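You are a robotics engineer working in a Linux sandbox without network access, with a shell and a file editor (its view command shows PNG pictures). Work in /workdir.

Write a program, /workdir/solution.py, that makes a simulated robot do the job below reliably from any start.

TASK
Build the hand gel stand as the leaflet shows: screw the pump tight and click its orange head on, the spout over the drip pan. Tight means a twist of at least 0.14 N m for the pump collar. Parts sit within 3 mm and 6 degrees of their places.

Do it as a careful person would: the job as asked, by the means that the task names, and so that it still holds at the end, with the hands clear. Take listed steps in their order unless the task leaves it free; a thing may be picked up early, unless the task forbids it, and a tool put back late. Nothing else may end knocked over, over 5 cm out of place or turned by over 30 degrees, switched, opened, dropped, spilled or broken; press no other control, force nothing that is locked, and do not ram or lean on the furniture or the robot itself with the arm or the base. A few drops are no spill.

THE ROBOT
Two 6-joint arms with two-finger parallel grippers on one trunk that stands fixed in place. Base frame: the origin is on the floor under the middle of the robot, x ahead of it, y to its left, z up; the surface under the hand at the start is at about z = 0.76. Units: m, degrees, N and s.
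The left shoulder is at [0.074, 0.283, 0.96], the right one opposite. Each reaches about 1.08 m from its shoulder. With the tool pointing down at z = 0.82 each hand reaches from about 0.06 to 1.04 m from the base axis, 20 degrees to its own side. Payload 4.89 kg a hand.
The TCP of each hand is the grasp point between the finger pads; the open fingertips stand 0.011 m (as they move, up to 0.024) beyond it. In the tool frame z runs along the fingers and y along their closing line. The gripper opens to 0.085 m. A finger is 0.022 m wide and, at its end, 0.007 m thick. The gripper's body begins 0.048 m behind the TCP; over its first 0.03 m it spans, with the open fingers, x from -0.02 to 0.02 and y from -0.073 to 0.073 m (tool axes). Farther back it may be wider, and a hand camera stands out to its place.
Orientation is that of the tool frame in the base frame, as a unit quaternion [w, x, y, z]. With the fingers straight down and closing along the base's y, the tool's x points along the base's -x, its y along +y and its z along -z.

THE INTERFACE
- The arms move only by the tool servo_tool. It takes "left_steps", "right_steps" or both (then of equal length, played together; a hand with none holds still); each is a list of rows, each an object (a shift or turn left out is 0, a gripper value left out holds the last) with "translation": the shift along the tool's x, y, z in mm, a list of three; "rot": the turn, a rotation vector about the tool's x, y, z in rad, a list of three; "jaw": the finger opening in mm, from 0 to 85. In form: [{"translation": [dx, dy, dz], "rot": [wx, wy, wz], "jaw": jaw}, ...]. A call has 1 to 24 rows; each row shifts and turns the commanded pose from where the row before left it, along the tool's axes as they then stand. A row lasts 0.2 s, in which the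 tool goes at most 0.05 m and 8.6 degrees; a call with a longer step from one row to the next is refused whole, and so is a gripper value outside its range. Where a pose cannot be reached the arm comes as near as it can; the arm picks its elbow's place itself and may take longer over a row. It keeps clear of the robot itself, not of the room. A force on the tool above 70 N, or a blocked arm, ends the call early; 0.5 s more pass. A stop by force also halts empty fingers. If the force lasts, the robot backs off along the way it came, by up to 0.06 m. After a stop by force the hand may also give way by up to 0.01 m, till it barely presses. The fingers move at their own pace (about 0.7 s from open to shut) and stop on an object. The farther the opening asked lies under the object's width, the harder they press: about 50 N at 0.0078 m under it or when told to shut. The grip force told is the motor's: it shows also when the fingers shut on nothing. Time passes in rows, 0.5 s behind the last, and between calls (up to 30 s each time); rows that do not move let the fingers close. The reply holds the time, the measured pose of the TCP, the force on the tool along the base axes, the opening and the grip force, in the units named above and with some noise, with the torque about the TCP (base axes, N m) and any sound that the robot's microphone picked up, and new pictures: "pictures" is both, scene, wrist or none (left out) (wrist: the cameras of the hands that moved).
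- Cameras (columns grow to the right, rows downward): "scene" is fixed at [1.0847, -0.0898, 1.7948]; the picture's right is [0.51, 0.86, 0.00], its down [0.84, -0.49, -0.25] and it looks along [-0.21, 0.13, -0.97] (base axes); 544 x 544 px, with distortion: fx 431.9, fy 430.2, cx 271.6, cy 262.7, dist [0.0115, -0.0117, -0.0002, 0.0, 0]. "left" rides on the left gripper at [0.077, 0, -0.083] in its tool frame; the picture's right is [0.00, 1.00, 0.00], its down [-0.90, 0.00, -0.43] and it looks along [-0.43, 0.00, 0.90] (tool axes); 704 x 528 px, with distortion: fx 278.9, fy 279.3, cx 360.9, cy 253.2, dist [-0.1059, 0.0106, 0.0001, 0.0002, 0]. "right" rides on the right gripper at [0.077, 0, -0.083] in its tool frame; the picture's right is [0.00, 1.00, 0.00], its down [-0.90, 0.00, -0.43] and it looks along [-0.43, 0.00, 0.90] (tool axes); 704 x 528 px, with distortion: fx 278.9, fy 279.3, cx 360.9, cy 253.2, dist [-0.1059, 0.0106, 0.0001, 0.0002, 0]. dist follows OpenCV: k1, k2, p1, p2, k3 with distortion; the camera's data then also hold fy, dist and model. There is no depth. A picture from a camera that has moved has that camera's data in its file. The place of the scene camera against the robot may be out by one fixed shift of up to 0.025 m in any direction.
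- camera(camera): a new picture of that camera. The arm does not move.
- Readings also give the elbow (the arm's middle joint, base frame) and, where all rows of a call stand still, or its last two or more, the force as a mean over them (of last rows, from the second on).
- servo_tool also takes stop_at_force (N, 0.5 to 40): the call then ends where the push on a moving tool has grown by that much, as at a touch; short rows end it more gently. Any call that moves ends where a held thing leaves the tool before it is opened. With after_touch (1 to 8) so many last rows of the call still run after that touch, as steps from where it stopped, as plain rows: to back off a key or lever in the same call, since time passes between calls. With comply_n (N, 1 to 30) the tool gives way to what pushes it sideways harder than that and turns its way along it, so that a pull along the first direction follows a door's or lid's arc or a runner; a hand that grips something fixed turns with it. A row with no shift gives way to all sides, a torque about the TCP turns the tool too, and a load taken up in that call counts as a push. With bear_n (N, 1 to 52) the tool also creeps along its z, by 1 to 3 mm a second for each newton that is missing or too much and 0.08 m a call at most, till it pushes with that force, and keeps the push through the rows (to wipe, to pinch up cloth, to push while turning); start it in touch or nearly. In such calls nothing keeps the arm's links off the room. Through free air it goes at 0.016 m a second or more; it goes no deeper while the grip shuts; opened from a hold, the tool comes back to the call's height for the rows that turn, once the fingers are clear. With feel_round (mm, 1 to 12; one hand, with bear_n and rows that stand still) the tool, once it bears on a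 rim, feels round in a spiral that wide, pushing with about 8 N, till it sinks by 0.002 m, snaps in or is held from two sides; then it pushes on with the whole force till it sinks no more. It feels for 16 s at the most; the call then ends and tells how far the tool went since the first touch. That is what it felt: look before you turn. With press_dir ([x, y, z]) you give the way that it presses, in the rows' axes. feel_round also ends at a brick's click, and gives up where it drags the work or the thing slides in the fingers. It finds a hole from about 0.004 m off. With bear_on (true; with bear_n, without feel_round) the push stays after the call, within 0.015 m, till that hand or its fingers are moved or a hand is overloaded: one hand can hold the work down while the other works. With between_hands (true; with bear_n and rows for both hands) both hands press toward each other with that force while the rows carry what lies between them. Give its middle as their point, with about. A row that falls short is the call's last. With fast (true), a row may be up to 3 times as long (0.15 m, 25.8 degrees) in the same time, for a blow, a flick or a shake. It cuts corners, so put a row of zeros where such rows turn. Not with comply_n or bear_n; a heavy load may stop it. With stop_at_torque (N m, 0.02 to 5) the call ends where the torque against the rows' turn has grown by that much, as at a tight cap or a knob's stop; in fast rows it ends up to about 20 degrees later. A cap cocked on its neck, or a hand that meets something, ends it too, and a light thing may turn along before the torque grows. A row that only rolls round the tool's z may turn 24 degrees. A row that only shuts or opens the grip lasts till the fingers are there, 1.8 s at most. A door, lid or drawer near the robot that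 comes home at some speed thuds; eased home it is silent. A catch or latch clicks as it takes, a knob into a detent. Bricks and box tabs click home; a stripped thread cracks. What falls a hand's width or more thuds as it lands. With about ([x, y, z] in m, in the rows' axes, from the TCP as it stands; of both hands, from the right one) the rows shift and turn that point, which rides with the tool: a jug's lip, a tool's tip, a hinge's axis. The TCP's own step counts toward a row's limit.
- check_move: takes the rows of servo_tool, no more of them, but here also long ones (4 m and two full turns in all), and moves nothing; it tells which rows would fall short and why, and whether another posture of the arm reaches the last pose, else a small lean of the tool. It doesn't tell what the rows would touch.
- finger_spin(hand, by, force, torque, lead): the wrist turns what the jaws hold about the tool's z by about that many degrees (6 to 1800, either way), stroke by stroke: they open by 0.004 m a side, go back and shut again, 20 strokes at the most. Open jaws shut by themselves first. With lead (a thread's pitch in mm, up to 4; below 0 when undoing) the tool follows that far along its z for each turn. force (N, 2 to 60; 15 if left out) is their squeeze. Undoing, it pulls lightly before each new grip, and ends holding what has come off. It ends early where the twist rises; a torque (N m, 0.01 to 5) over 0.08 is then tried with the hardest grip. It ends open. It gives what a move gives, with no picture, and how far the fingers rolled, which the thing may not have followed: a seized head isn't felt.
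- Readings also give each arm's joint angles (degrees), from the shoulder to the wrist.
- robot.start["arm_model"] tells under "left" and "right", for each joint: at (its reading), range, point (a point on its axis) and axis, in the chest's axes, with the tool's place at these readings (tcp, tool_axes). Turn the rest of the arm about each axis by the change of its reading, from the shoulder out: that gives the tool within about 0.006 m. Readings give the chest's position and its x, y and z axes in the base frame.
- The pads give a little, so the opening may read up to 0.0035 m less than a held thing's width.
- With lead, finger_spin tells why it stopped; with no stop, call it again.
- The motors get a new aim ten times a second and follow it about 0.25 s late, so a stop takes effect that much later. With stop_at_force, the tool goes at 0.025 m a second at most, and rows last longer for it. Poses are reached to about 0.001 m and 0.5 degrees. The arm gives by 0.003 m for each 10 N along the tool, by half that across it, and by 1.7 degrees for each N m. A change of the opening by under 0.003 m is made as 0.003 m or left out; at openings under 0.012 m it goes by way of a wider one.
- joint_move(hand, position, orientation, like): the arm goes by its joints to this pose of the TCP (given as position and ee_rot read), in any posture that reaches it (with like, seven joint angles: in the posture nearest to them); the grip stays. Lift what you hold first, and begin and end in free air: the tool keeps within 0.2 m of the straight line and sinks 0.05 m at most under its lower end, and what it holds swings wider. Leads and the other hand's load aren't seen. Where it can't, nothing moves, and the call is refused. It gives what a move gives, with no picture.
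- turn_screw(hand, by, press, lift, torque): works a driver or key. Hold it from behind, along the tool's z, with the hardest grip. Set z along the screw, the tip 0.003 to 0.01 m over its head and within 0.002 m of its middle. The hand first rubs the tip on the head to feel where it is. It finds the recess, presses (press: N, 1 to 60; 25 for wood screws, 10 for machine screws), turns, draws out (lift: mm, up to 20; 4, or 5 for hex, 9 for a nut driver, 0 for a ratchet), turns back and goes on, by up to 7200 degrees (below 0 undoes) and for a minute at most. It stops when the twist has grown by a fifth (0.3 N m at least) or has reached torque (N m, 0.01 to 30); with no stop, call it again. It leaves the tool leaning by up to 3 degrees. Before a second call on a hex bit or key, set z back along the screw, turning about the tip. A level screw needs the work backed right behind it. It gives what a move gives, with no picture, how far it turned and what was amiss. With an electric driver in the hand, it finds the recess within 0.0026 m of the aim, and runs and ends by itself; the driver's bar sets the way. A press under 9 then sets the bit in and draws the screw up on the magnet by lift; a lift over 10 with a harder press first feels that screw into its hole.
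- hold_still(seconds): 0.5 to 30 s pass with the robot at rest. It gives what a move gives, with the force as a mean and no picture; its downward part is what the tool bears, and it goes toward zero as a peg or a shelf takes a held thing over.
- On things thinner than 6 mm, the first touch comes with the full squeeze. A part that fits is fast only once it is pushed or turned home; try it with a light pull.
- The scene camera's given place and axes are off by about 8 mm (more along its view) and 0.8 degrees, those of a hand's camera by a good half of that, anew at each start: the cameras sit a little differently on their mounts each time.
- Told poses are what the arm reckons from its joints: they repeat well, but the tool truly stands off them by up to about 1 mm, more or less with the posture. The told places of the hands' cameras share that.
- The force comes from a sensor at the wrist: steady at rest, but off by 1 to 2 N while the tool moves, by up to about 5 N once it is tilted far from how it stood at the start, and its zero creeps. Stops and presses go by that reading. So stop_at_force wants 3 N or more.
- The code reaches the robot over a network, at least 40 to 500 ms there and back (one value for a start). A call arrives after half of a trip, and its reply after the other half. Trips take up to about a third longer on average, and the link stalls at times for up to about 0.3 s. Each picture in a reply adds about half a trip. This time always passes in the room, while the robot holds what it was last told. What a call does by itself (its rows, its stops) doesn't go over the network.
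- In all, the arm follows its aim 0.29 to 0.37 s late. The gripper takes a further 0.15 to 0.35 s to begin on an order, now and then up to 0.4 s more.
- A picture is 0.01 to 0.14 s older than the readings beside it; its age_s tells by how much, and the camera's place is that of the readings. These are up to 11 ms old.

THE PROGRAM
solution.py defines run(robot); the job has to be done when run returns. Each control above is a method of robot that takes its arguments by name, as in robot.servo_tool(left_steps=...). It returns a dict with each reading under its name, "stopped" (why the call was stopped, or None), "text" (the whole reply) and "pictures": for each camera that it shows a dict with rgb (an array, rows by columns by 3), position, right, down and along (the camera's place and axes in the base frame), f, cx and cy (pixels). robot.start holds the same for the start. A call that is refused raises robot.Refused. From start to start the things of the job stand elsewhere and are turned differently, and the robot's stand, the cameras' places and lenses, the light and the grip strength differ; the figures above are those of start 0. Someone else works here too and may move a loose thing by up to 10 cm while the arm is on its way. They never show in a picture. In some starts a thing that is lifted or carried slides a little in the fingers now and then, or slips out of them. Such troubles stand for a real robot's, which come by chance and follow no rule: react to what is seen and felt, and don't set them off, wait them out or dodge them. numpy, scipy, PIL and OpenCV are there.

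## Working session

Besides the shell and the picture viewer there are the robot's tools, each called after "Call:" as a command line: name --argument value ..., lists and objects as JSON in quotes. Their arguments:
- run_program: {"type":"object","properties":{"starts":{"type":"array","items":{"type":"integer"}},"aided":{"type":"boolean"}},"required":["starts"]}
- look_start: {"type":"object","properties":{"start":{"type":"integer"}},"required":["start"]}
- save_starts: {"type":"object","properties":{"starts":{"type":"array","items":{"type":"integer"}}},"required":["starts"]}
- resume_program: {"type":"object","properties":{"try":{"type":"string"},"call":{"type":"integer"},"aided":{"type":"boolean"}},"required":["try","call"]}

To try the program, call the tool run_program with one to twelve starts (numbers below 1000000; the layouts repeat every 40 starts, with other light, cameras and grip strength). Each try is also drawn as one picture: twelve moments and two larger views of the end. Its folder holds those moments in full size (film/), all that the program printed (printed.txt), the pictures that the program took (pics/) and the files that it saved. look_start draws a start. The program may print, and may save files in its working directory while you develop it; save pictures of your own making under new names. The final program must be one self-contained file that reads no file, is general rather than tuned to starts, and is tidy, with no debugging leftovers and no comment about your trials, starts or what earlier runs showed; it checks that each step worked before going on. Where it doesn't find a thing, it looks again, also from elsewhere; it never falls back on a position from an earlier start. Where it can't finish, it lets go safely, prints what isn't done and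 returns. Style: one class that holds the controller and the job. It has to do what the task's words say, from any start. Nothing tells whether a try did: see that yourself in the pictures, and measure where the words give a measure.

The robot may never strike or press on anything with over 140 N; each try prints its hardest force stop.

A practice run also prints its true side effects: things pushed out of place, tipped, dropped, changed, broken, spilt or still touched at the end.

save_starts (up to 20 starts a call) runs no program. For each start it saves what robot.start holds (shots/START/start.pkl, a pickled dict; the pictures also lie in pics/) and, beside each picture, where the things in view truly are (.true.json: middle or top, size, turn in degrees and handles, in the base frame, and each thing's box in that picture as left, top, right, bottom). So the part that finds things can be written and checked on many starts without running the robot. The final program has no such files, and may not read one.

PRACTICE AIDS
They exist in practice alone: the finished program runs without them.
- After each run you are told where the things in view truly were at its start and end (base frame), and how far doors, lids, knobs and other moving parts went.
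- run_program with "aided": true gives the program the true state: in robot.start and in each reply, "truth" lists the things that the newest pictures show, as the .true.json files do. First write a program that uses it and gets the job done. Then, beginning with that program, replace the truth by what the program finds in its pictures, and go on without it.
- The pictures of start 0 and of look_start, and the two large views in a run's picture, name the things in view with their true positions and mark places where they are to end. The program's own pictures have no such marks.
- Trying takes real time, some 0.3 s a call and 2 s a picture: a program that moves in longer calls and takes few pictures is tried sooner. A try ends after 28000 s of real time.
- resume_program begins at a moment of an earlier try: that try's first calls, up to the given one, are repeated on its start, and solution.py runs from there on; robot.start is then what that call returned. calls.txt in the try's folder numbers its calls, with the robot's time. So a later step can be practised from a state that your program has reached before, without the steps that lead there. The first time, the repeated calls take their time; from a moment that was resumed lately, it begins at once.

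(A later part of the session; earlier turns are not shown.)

```bash
cd /workdir; ls; ls src dev tmp | head -150; wc -l src/*.py
```

```text
dev
lay
mk.sh
pics
runs
shots
solution.py
src
start0
tmp
dev:
__pycache__
build.sh
col.py
dims.py
dims2.py
draw.py
e1.py
e2.py
e3.py
e4.py
exlib.py
kin.py
lab.py
lib.py
resume.txt
v0.py
x1.py
x2.py
x3.py
x4.py

src:
a_model.py
b_arm.py
c_fit.py
d_find.py
m_move.py
n_look.py
o_search.py
p_plan.py
q_hand.py
r_job.py

tmp:
all.py
col.pkl
crops.py
fit0.pkl
fit1.pkl
fit2.pkl
grip.py
leaf.png
leaf.py
m.png
m1.png
m2.png
mem.py
mont.py
o1.txt
o2.txt
ortho.py
par1.json
plan_all.sh
sol_034.py
src_ctx2
src_ctx4
sum.sh
t1.py
t10.py
t11.py
t12.py
t13.py
t14.py
t15.py
t16.py
t17.py
t17b.py
t18.py
t19.py
t2.py
t20.py
t21.py
t22.py
t3.py
t4.py
t5.py
t6.py
t7.py
t8.py
t9.py
tab.py
tab2.py
u1.py
u2.py
u3.py
  275 src/a_model.py
  151 src/b_arm.py
  164 src/c_fit.py
  249 src/d_find.py
  187 src/m_move.py
   70 src/n_look.py
  106 src/o_search.py
  110 src/p_plan.py
  221 src/q_hand.py
  101 src/r_job.py
 1634 total
```

```bash
cd /workdir; cat src/a_model.py src/b_arm.py
```

```text
"""Builds the hand gel stand: finds the parts with the cameras, fits them in the leaflet's order, screws the pump
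tight and clicks its head on.  Lengths are in mm, angles in degrees, poses are 4 x 4 matrices in the base frame."""
import contextlib
import itertools
from types import SimpleNamespace

import cv2
import numpy as np
from numpy.linalg import inv, norm
from scipy.ndimage import gaussian_filter1d, map_coordinates
from scipy.sparse.csgraph import dijkstra
from scipy.spatial.transform import Rotation

# ---------------------------------------------------------------------------------------------------- geometry
X, Y, Z = np.eye(3)


def pose(position=(0, 0, 0), rotation=np.eye(3)):
    position, rotation = np.asarray(position, float), np.asarray(rotation, float)
    T = np.zeros(np.broadcast_shapes(position.shape[:-1], rotation.shape[:-2]) + (4, 4))
    T[..., :3, :3], T[..., :3, 3], T[..., 3, 3] = rotation, position, 1
    return T


def twist(step):
    """The pose for a shift (first three numbers) and a rotation vector (last three)."""
    step = np.asarray(step, float)
    rotation = Rotation.from_rotvec(step[..., 3:].reshape(-1, 3), degrees=True).as_matrix()
    return pose(step[..., :3], rotation.reshape(step.shape[:-1] + (3, 3)))


def untwist(T):
    return np.r_[T[:3, 3], Rotation.from_matrix(T[:3, :3]).as_rotvec(degrees=True)]


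def turn(axis, angle):
    return twist(np.multiply.outer(angle, np.r_[0, 0, 0, axis]))


def apply(T, points):
    points = np.asarray(points, float)
    if points.ndim == 1:
        return T[..., :3, :3] @ points + T[..., :3, 3]
    return points @ T[..., :3, :3].swapaxes(-1, -2) + T[..., None, :3, 3]


def unit(vector):
    vector = np.asarray(vector, float)
    return vector / np.maximum(norm(vector, axis=-1, keepdims=True), 1e-9)


def angle_between(a, b):
    return np.degrees(np.arccos(np.clip((unit(a) * unit(b)).sum(-1), -1, 1)))


def align(way, goal):
    """The smallest turn that brings one direction onto another."""
    axis = np.cross(way, goal)
    return turn(unit(axis) if norm(axis) > 1e-6 else X, angle_between(way, goal))


def apart(A, B):
    """Distance and angle between two poses."""
    step = untwist(inv(A) @ B)
    return norm(step[:3]), norm(step[3:])


def between(A, B, shares):
    step = untwist(inv(A) @ B)
    return A @ twist(np.multiply.outer(shares, step))


def lattice(*axes):
    return np.array(list(itertools.product(*map(np.atleast_1d, axes))), float).reshape(-1, len(axes))


# ------------------------------------------------------------------------------------------------------ shapes
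NAVY, ORANGE, WHITE, GREEN, LABEL, GREY, PLAIN, HOLE = range(8)
TABLE = 760.0
BOARD = 10.5


def block(x, y, z, colour, kind='box'):
    """One piece of a shape.  A span is (from, to), or a half width."""
    spans = [(-s, s) if np.isscalar(s) else sorted(s) for s in (x, y, z)]
    return SimpleNamespace(spans=spans, colour=colour, kind=kind)


def disc(radius, z, colour, x=0, y=0):
    return block((x - radius, x + radius), (y - radius, y + radius), z, colour, 'round')


def inside(shape, points):
    q = (points[:, None] - shape.centre) / shape.half
    within = (abs(q) < 1).all(2) & (~shape.round | (q[..., 0] ** 2 + q[..., 1] ** 2 < 1))
    return within[:, shape.solid].any(1) & ~within[:, shape.colour == HOLE].any(1)


def distance(shape, points):
    """Distance of points from the shape, whose small holes count as filled."""
    nearest = np.full(len(points), np.inf)
    for k in np.flatnonzero(shape.solid | ((shape.colour == HOLE) & (shape.half[:, 0] > 20))):
        x, y, z = abs(points - shape.centre[k]).T
        a, b, c = shape.half[k]
        x, y = (np.hypot(x, y) - a, np.full_like(y, -1e3)) if shape.round[k] else (x - a, y - b)
        if shape.solid[k]:
            outer = np.sqrt(np.maximum(x, 0) ** 2 + np.maximum(y, 0) ** 2 + np.maximum(z - c, 0) ** 2)
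            nearest = np.minimum(nearest, outer + np.minimum(np.maximum(np.maximum(x, y), z - c), 0))
        else:
            nearest = np.maximum(nearest, np.minimum(-np.maximum(x, y), points[:, 2] - shape.centre[k, 2] + c))
    return nearest


def hidden(shape, eye, points):
    """Which points the shape hides from the eye (all in the shape's frame)."""
    length = norm(points - eye, axis=1)
    half = shape.half + np.where(shape.colour == HOLE, 0.1, -0.1)[:, None]
    start = (eye - shape.centre) / half
    way = ((points - eye) / length[:, None] + 1e-12)[:, None] / half
    low, high = (-1 - start) / way, (1 - start) / way
    enter, leave = np.minimum(low, high).max(2), np.maximum(low, high).min(2)
    a = way[..., 0] ** 2 + way[..., 1] ** 2
    b = way[..., 0] * start[:, 0] + way[..., 1] * start[:, 1]
    root = np.sqrt(np.maximum(b * b - a * (start[:, 0] ** 2 + start[:, 1] ** 2 - 1), 0))
    enter = np.maximum(np.where(shape.round, np.maximum(enter, (-b - root) / a), enter), 0)
    leave = np.minimum(np.where(shape.round, np.minimum(leave, (root - b) / a), leave), length[:, None] - 0.6)
    hit = leave[:, shape.solid] > enter[:, shape.solid] + 1e-3
    for k in np.flatnonzero(shape.colour == HOLE):
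        hit &= (enter[:, [k]] > enter[:, shape.solid]) | (leave[:, [k]] < leave[:, shape.solid])
    return hit.any(1)


def make_shape(pieces, spacing=2.0):
    """A solid made of boxes and upright cylinders, with points along its edges and on its surface."""
    spans = np.array([p.spans for p in pieces], float)
    shape = SimpleNamespace(centre=spans.mean(2), half=np.ptp(spans, axis=2) / 2,
                            colour=np.array([p.colour for p in pieces]),
                            round=np.array([p.kind == 'round' for p in pieces]),
                            paint=np.array([p.kind == 'paint' for p in pieces]))
    shape.solid = (shape.colour != HOLE) & ~shape.paint
    shape.tint = LABEL if LABEL in shape.colour else shape.colour[0]
    shape.low, shape.high = spans[shape.solid, :, 0].min(0), spans[shape.solid, :, 1].max(0)
    shape.middle, shape.radius = (shape.low + shape.high) / 2, norm(shape.high - shape.low) / 2
    edges, skin = [], []
    for k, (centre, half) in enumerate(zip(shape.centre, shape.half)):
        fine = [np.linspace(-1, 1, int(2 * h / spacing) + 2)[1:-1] for h in half]
        coarse = [np.linspace(-1, 1, 2 * int(h / spacing + 1) + 1)[1::2] for h in half]
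        if shape.round[k]:
            a = np.linspace(0, 2 * np.pi, max(8, int(2 * np.pi * half[0] / spacing)), endpoint=False)
            rim = np.c_[np.cos(a), np.sin(a), 0 * a]
            lines = [(rim + side * Z, np.cross(Z, rim), rim) for side in (-1, 1)]
            faces = [(rim[::2] + z * Z, rim[::2]) for z in coarse[2]]
            lid = lattice(coarse[0], coarse[1], 0)
            faces += [(lid[norm(lid, axis=1) < 1] + side * Z, side * Z) for side in (-1, 1)]
        else:
            lines = [(np.roll(lattice(fine[i], (-1, 1), (-1, 1)), i, 1), np.roll(X, i), np.roll(Y, i))
                     for i in range(3)]
            faces = [(np.roll(lattice(side, coarse[i - 2], coarse[i - 1]), i, 1), side * np.roll(X, i))
                     for i in range(3) for side in (-1, 1)]
        for spot, along, across in lines:
            spot = centre + spot * half
            filled = sum(inside(shape, spot + 0.1 * (i * across + j * np.cross(along, across))).astype(int)
                         for i in (-1, 1) for j in (-1, 1))
            keep = (filled % 2 == 1) | (shape.paint[k] & (filled == 2))
            edges.append(np.c_[spot, along + 0 * spot][keep])
        for spot, normal in faces if shape.solid[k] else ():
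            spot = centre + spot * half
            keep = inside(shape, spot - 0.1 * normal) & ~inside(shape, spot + 0.1 * normal)
            skin.append(np.c_[spot, normal + 0 * spot, np.full(len(spot), shape.colour[k])][keep])
    shape.edge, shape.edge_way = np.hsplit(np.concatenate(edges), 2)
    skin = np.concatenate(skin)
    shape.skin, shape.normal, shape.skin_colour = skin[:, :3], skin[:, 3:6], skin[:, 6].astype(int)
    for k in np.flatnonzero(shape.paint):
        shape.skin_colour[(abs(shape.skin - shape.centre[k]) < shape.half[k] + 0.01).all(1)] = shape.colour[k]
    shape.balls = np.c_[shape.skin[::6], np.full(len(shape.skin[::6]), 3.0)]
    return shape


# The parts stand as they do when built in: z is up and x points from the post to the drip pan.
SHAPES = {
    'foot': make_shape([block((-26, 160), 67.9, (2, 24), GREY), block(10.5, 10.5, (5, 24), HOLE),
                        block((88.7, 147.3), 53.2, (17, 24), HOLE)], 3),
    'pan': make_shape([block(27.9, 51.9, (0, 3.4), WHITE)]
                      + [block((25.2 * s, 27.9 * s), 51.9, (3.4, 20.3), WHITE) for s in (-1, 1)]
                      + [block(25.2, (49.2 * s, 51.9 * s), (3.4, 20.3), WHITE) for s in (-1, 1)]),
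    'grid': make_shape([block(24, 47.9, (10, 13), NAVY), block(2, 15.5, (13, 28.6), NAVY)]
                       + [block(22, (43.6 * s, 46.1 * s), (0, 10), NAVY) for s in (-1, 1)]
                       + [block((6 * s, 19 * s), (y - 2, y + 2), (10, 13), HOLE)
                          for s in (-1, 1) for y in range(-40, 41, 8)]),
    'post': make_shape([block(9.8, 9.8, (0, 190), GREY)]),
    'cradle': make_shape([block((-14.8, 29), 14.8, (0, 29.5), NAVY), block((28.2, 83.8), 27.9, (0, 29.5), NAVY),
                          block(10.5, 10.5, (0, 29.5), HOLE), block((31, 81), 25, (0, 29.5), HOLE)]),
    'sleeve': make_shape([block(13.7, 13.7, (0, 55.9), ORANGE), block(10.5, 10.5, (0, 55.9), HOLE)]),
    'bottle': make_shape([block(24, 19.3, (3, 83.2), WHITE), block(19.3, 24, (3, 83.2), WHITE)]
                         + [disc(4.7, (3, 83.2), WHITE, x, y) for x in (-19.3, 19.3) for y in (-19.3, 19.3)]
                         + [disc(13, (3, 100.6), WHITE), disc(13.5, (100.6, 110.1), WHITE),
                            disc(9.8, (20, 110.1), HOLE), block(19.2, 24, (32.3, 77.2), LABEL, 'paint'),
                            block(24, 19.2, (32.3, 77.2), LABEL, 'paint')]),
    'ring': make_shape([block(14.8, 14.8, (0, 19.6), NAVY), block((14.8, 40), 12, (0, 5.7), NAVY),
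                        disc(24, (0, 5.7), NAVY, 56), block(10.5, 10.5, (0, 19.6), HOLE),
                        disc(14.3, (0, 5.7), HOLE, 56)]),
    'pump': make_shape([disc(16.9, (0, 18.9), WHITE), disc(7.8, (18.9, 23.3), WHITE), disc(5, (23.3, 40.5), WHITE),
                        disc(2.5, (-79.4, 0), WHITE)]),
    'head': make_shape([disc(13, (0, 11.7), ORANGE), disc(14.2, (11.7, 18.4), ORANGE),
                        block((10, 49.5), 4.6, (12.4, 17.5), ORANGE), block((43.5, 49.5), 3.5, (7.2, 12.4), ORANGE)]),
    'sign': make_shape([block(14.8, 14.8, (0, 25.6), NAVY), block(2.5, 54.7, (25.6, 88.9), NAVY),
                        block(2.5, 54.7, (25.6, 41.2), WHITE, 'paint')]),
    # The board carries the post's holder and two wooden blocks.
    'board': make_shape([block(154.5, 339.5, (0, BOARD), GREEN), block((-117, -73), (-172, -128), (BOARD, 40.3), PLAIN),
                         block((-115, -75), (130, 170), (BOARD, 96.5), PLAIN),
                         block((-104, -86), (256, 274), (BOARD, 24), PLAIN)], 5),
    'leaflet': make_shape([block(1, 210, (0, 297), WHITE)], 6),
    # Room to keep out of: beyond the board's ends (a scale and a spray bottle; packs of wipes and a tub), and more.
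    'beside': make_shape([block((-118, 58), (367, 593), (0, 21), PLAIN), block((-500, -250), (630, 900), (0, 290), PLAIN),
                          block((-250, 250), (620, 900), (0, 50), PLAIN), block((-110, 400), (-740, -420), (0, 60), PLAIN),
                          block((-220, 400), (-740, -465), (0, 155), PLAIN), block(600, (-1300, -740), (0, 330), PLAIN)], 200),
    'easel': make_shape([block((-back, 2), 214, (-5, top), PLAIN)
                         for back, top in ((175, 115), (115, 195), (55, 265), (10, 302))], 50),
    'unseen room': make_shape([block((330, 1500), 1500, (-500, 0), PLAIN)], 400),
    'hand room': make_shape([block((-80, 110), 90, (-330, 30), PLAIN)], 50),
}


def symmetries(count, over=None):
    """Turns that leave a part as it was: so many about its z and, with a height, also end over end."""
    turns = list(turn(Z, np.arange(count) * 360 / count))
    return np.array(turns + ([T @ pose(over * Z) @ turn(X, 180) for T in turns] if over else []))


def part(seat, gates, same, rests, grips, carrying=()):
    """seat: its place in the foot's frame.  gates: what it slips into or over on its way down, and how far above the
    seat.  same: its symmetries.  rests: which of its directions can point up as it lies about.  grips: closing axis,
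    width and points to pinch.  carrying: more grips, which only serve to put it elsewhere."""
    return SimpleNamespace(seat=pose(seat), gates=gates, rise=gates[0][1], same=same, rests=unit(rests),
                           grips=[(*grip, True) for grip in grips] + [(*grip, False) for grip in carrying])


def radial(width, spots, angles):
    """Grips on something round and upright, with the closing axis turned from y by each of the angles."""
    return [(turn(Z, angle)[:3, 1], width, spots) for angle in angles]


# In the leaflet's order.
PARTS = {
    'pan': part((118, 0, 17.7), [('foot', 7)], symmetries(2), [Z, -Z, X, Y],
                [(X, 55.8, lattice(0, (-30, 0, 30), (12, 16))), (X, 2.7, lattice(26.5, (-24, 24), 14)),
                 (Y, 2.7, lattice((-13, -5, 5, 13), 50.5, 14))], [(Z, 20.3, lattice(0, (-45, 45), 10.2))]),
    'grid': part((118, 0, 21.5), [('pan', 17), ('pan', 7)], symmetries(2), [Z, (0.55, 0, -0.84), X],
                 [(X, 4, lattice(0, (-6, 0, 6), 22.5)), (Y, 31, lattice(0, 0, 23))],
                 [(X, 48, lattice(0, (-30, 0, 30), 11.5))]),
    'post': part((0, 0, 5), [('foot', 19)], symmetries(4, 190), [Z, X],
                 [(X, 19.8, lattice(0, 0, (95, 130, 155, 172)))]),
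    'cradle': part((0, 0, 24.4), [('post', 171), ('foot', 0)], symmetries(1, 29.5), [Z, Y],
                   [(Y, 29.6, lattice((-6, 4, 14), 0, (15, 22))), (Y, 55.8, lattice((42, 56, 70), 0, (13, 20))),
                    (X, 2.8, lattice(82.4, (-8, 0, 8), (17, 25)))]),
    'sleeve': part((0, 0, 54.2), [('post', 141), ('foot', 0)], symmetries(4, 55.9), [Z, X],
                   [(X, 27.4, lattice(0, (-8, 0, 8), (20, 32, 44)))], [(Z, 55.9, lattice(0, 0, 28))]),
    'bottle': part((56, 0, 24), [('cradle', 29)], symmetries(4), [Z, X],
                   [(X, 48, lattice(0, (-10, 0, 10), (45, 58, 72)))] + radial(27, lattice(0, 0, 97), (0, 30, 60))),
    'ring': part((0, 0, 110.8), [('post', 85), ('bottle', 23)], symmetries(1), [Z, (0.21, 0, -0.98), (-0.13, 0.99, 0)],
                 [(Y, 29.6, lattice((-7, 0, 7), 0, (11, 15))), (X, 29.6, lattice(0, (-5, 5), 15))]
                 + radial(48, lattice(56, 0, 7), (-30, 0, 30))),
    'pump': part((56, 0, 125), [('bottle', 90), ('bottle', 9)], symmetries(24), [X],
                 [(X, 33.8, lattice(0, (-4, 0, 4), (7, 10.5, 14)))],
                 [(X, 10, lattice(0, 0, 37)), (X, 5, lattice(0, 0, (-20, -40)))]),
    'head': part((56, 0, 150), [('pump', 10)], symmetries(1), [Z, -Z, (0.2, 0.97, 0.1)],
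                 radial(28.4, lattice(0, 0, (10, 14)), range(-60, 61, 20)),
                 [(Y, 9.2, lattice(32, 0, 15)), (X, 63.7, lattice(17.6, 0, (11, 15)))]),
    'sign': part((0, 0, 173.6), [('post', 22)], symmetries(2), [Z, (0.98, 0, 0.19), (0, 0.84, 0.54)],
                 [(X, 5, lattice(0, (-40, 0, 40), (60, 78))), (Y, 29.6, lattice((-8, 0, 8), 0, (6, 12, 18))),
                  (X, 29.6, lattice(0, (-6, 0, 6), (12, 18)))]),
}
PLAINEST_FIRST = ('cradle', 'sign', 'bottle', 'grid', 'ring', 'pan', 'pump', 'sleeve', 'head', 'post')
PITCH = 3.0
THREAD = 6.0


# ------------------------------------------------------------------------------------------------------- robot
SIDES = {'left': -1, 'right': 1}
JOINT_LOW = np.array([-75, -40, 14, -62, 18, -170])
JOINT_HIGH = np.array([50, 108, 152, 200, 162, 170])
CAMERA = pose((77, 0, -82.7), np.c_[Y, -X, Z]) @ turn(X, -25.5)
DOWN = turn(Y, 180)


def joints(side, tool):
    """Joint angles for tool poses (elbow up); NaN where the arm does not reach."""
    s, z = SIDES[side], tool[..., :3, 2]
    wrist = tool[..., :3, 3] - 242 * z - (60, -420 * s, 960)
    with np.errstate(invalid='ignore'):
        swing = np.arctan2(wrist[..., 1], wrist[..., 0]) - np.arcsin(134 * s / norm(wrist[..., :2], axis=-1))
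        out = np.stack([np.cos(swing), np.sin(swing), 0 * swing], -1)
        across = np.cross(Z, out)
        link = unit(np.cross(z, across))
        reach, height = ((wrist - 100 * link) * out).sum(-1), (wrist - 100 * link)[..., 2]
        elbow = np.arccos((reach ** 2 + height ** 2 - 425 ** 2 - 392 ** 2) / (2 * 425 * 392))
        lift = np.arctan2(reach, height) - np.arctan2(392 * np.sin(elbow), 425 + 392 * np.cos(elbow))
        pitch = lift + elbow + np.arctan2(link[..., 2], (link * out).sum(-1))
        x = tool[..., :3, 0]
        roll = s * np.arctan2((x * np.cross(link, z)).sum(-1), -(x * link).sum(-1))
        q = np.degrees(np.stack([s * swing, lift, elbow, pitch, np.arccos(s * (z * across).sum(-1)), roll], -1))
        return np.where(((q > JOINT_LOW) & (q < JOINT_HIGH)).all(-1, keepdims=True), q, np.nan)


def forward(side, q):
    """Tool poses for joint angles, and balls (x, y, z, radius) that cover the arm."""
    s = SIDES[side]
    swing, lift, elbow, pitch, yaw, roll = np.moveaxis(np.radians(q)[..., None], -2, 0)
    out = np.cos(swing) * X + np.sin(s * swing) * Y
    across = np.cross(Z, out)
    shoulder = np.array([60, -420 * s, 960])
    knee = shoulder + 425 * (out * np.sin(lift) + Z * np.cos(lift))
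    end = knee + 392 * (out * np.sin(lift + elbow) + Z * np.cos(lift + elbow))
    link = out * np.cos(lift + elbow - pitch) - Z * np.sin(lift + elbow - pitch)
    first = end + 134 * s * across
    wrist = first + 100 * link
    z = s * np.cos(yaw) * across + np.sin(yaw) * np.cross(across, link)
    x = -np.cos(roll) * link + np.sin(s * roll) * np.cross(link, z)
    bars = [(shoulder + 138 * s * across, knee + 138 * s * across, 12, 59), (knee + 92 * s * across, knee, 3, 63),
            (knee, end, 14, 45), (end - 20 * s * across, first, 6, 46), (first - 20 * link, wrist + 20 * link, 6, 45)]
    balls = [np.concatenate([a + t * (b - a), radius + 0 * swing], -1)
             for a, b, count, radius in bars for t in np.linspace(0, 1, count)]
    return pose(wrist + 242 * z, np.stack([x, np.cross(z, x), z], -1)), np.stack(balls, -2)


def fingertip(gap):
    """How far the fingertips stand beyond the TCP."""
    return np.sqrt(57.1 ** 2 - (gap / 2 - 5) ** 2) - 33.1


def hand_balls(gap):
    """Balls that cover the hand, in the tool frame; those of the fingers come first."""
    tip, half = fingertip(gap), gap / 2
    knuckle = np.interp(gap, (0, 25, 50, 85), (54, 58, 61, 64)), np.interp(gap, (0, 25, 50, 85), (-62, -67, -74, -85))
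    bars = [((-10, 0, 10), (half + 1, tip - 1), (half + 6, tip - 1), 2, 1),
            ((-7.3, 0, 7.3), (half + 3.75, tip - 4), (half + 3.75, tip - 17), 3, 3.75),
            ((-5, 5), (half + 6.5, tip - 24), (half + 6.5, tip - 42), 3, 6.5),
            ((-11, 11), (half + 20, tip - 45), knuckle, 3, 10), ((-11, 11), (45, -90), (30, -95), 2, 12),
            ((-12, 0, 12), (13, -78), (half + 7, tip - 46), 4, 7), ((-10, 10), (10, -58), (30, -62), 2, 11),
            ((-47,), (7, -96), (7, -108), 2, 16), ((55, 80), (0, -104), (0, -104), 1, 25),
            ((88,), (5, -92), (5, -116), 2, 14), ((0,), (0, -112), (0, -262), 6, 44)]
    balls = [(x, side * y, z, radius) for xs, a, b, count, radius in bars for y, z in np.linspace(a, b, count)
             for x in xs for side in ((-1, 1) if y else (1,))]
    return np.array(balls)


FINGER_BALLS = 42
LEAST_ROOM = (1.8, 4)


def carry(T, balls):
    moved = apply(T, balls[:, :3])
    return np.concatenate([moved, np.broadcast_to(balls[:, 3:], moved.shape[:-1] + (1,))], -1)


def clearance(balls, obstacles, enough=30.0, floor=TABLE):
    """The distance of each ball from the table and from the obstacles, a list of (shape, pose)."""
    points, radius = np.ascontiguousarray(balls[..., :3]).reshape(-1, 3), balls[..., 3].ravel()
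    gap = np.minimum(points[:, 2] - radius - floor, enough)
    square = np.einsum('ij,ij->i', points, points)
    for shape, T in obstacles:
        middle = apply(T, shape.middle)
        top = middle[2] + abs(T[2, :3]) @ (shape.high - shape.middle)
        near = np.flatnonzero((points[:, 2] - radius < top + enough)
                              & (square - 2 * points @ middle + middle @ middle < (shape.radius + enough + radius) ** 2))
        if len(near):
            gap[near] = np.minimum(gap[near], distance(shape, apply(inv(T), points[near])) - radius[near])
    return gap.reshape(balls.shape[:-1])


def room_for(side, tools, balls, obstacles, enough=30.0):
    """The clearance of the fingers and that of all the rest at tool poses; none where the arm does not reach."""
    q = joints(side, tools)
    room = np.zeros((len(tools), 2))
    good = ~np.isnan(q[:, 0])
    if good.any():
        gaps = clearance(np.concatenate([carry(tools[good], balls), forward(side, q[good])[1]], 1), obstacles, enough)
        room[good] = np.c_[gaps[:, :FINGER_BALLS].min(1), gaps[:, FINGER_BALLS:].min(1)]
    return room


def opening_for(width):
    return max(width + 12, 17)


def make_grasps(name, scant=False):
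    """Ways to hold a part: the tool's pose in its frame, the width, how hard a push from below tries the hold, and
    whether it serves to fit the part.  With scant there are many more, also those that take it by its very edge."""
    shape, grasps = SHAPES[name], []
    for axis, width, spots, firm in PARTS[name].grips:
        tip = fingertip(width)
        tilts = turn(Y, np.arange(0, 360, 7.5 if scant else 15.0))
        ways = np.concatenate([align(Y, axis) @ tilts @ turn(Z, flip) for flip in (0, 180)])
        held = (pose(spots)[:, None] @ ways).reshape(-1, 1, 4, 4) @ pose(np.outer(np.arange(7, -10, -2) - tip, Z))
        shut, alone = hand_balls(width + 2), [(shape, np.eye(4))]
        good = clearance(carry(held, shut[:FINGER_BALLS]), alone, 5, -np.inf).min(-1) > 0.4
        good[good] = clearance(carry(held[good], shut[FINGER_BALLS:]), alone, 5, -np.inf).min(-1) > 3
        for back in (0, 12, 25, 40):
            coming = carry(held[good] @ pose(-back * Z), hand_balls(opening_for(width)))
            good[good] = clearance(coming, alone, 5, -np.inf).min(-1) > 2.5
        raised = good & (apply(held, shut[:FINGER_BALLS, :3])[..., 2].min(-1) > shape.low[2] + 4)
        deepest = np.any([some & (some.cumsum(1) == 1) for some in (good, raised)], 0)
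        pad = lattice(np.arange(-10, 11, 2), 0, tip - np.arange(1, 36, 2))
        for tool in held[good if scant else deepest]:
            touch = np.all([inside(shape, apply(tool, pad + s * (width / 2 - 0.5) * Y)) for s in (-1, 1)], 0)
            if touch.sum() >= (4 if scant else 8):
                contact = apply(tool, pad[touch])
                middle = contact.mean(0)
                strain = (10 + abs(np.cross(middle, Z) @ axis)) / norm(contact - middle, axis=1).mean()
                grasps.append((tool, width, strain, firm and not scant))
    return np.array(grasps, [('tool', float, (4, 4)), ('width', float), ('strain', float), ('firm', bool)])


def awkwardness(side, tools, room):
    """What speaks against tool poses: their tilt, little room for fingers and hand, and joints near their ends."""
    q = joints(side, tools)
    cost = (angle_between(tools[..., :3, 2], -Z) / 40) ** 2 + ((6, 16) / np.maximum(room, 0.1)).sum(-1)
    cost += (25 / q[..., 2]) ** 2 + ((q[..., 4] - 90) / 65) ** 4 + (q[..., 5] / 170) ** 4
    return np.where((room > LEAST_ROOM).all(-1), cost, np.inf)


def around(points, distance):
    """Tool poses from which a hand's camera looks at one of the points."""
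    ways = [DOWN] + [turn(Z, a) @ turn(Y, tilt) @ DOWN for tilt in (25, 45, 60) for a in range(0, 360, 30)]
    cameras = (np.array(ways)[:, None] @ turn(Z, np.arange(0, 360, 45.0))).reshape(-1, 4, 4)
    return (pose(points)[:, None] @ cameras @ pose(-distance * Z) @ turn(X, -16) @ inv(CAMERA)).reshape(-1, 4, 4)
```

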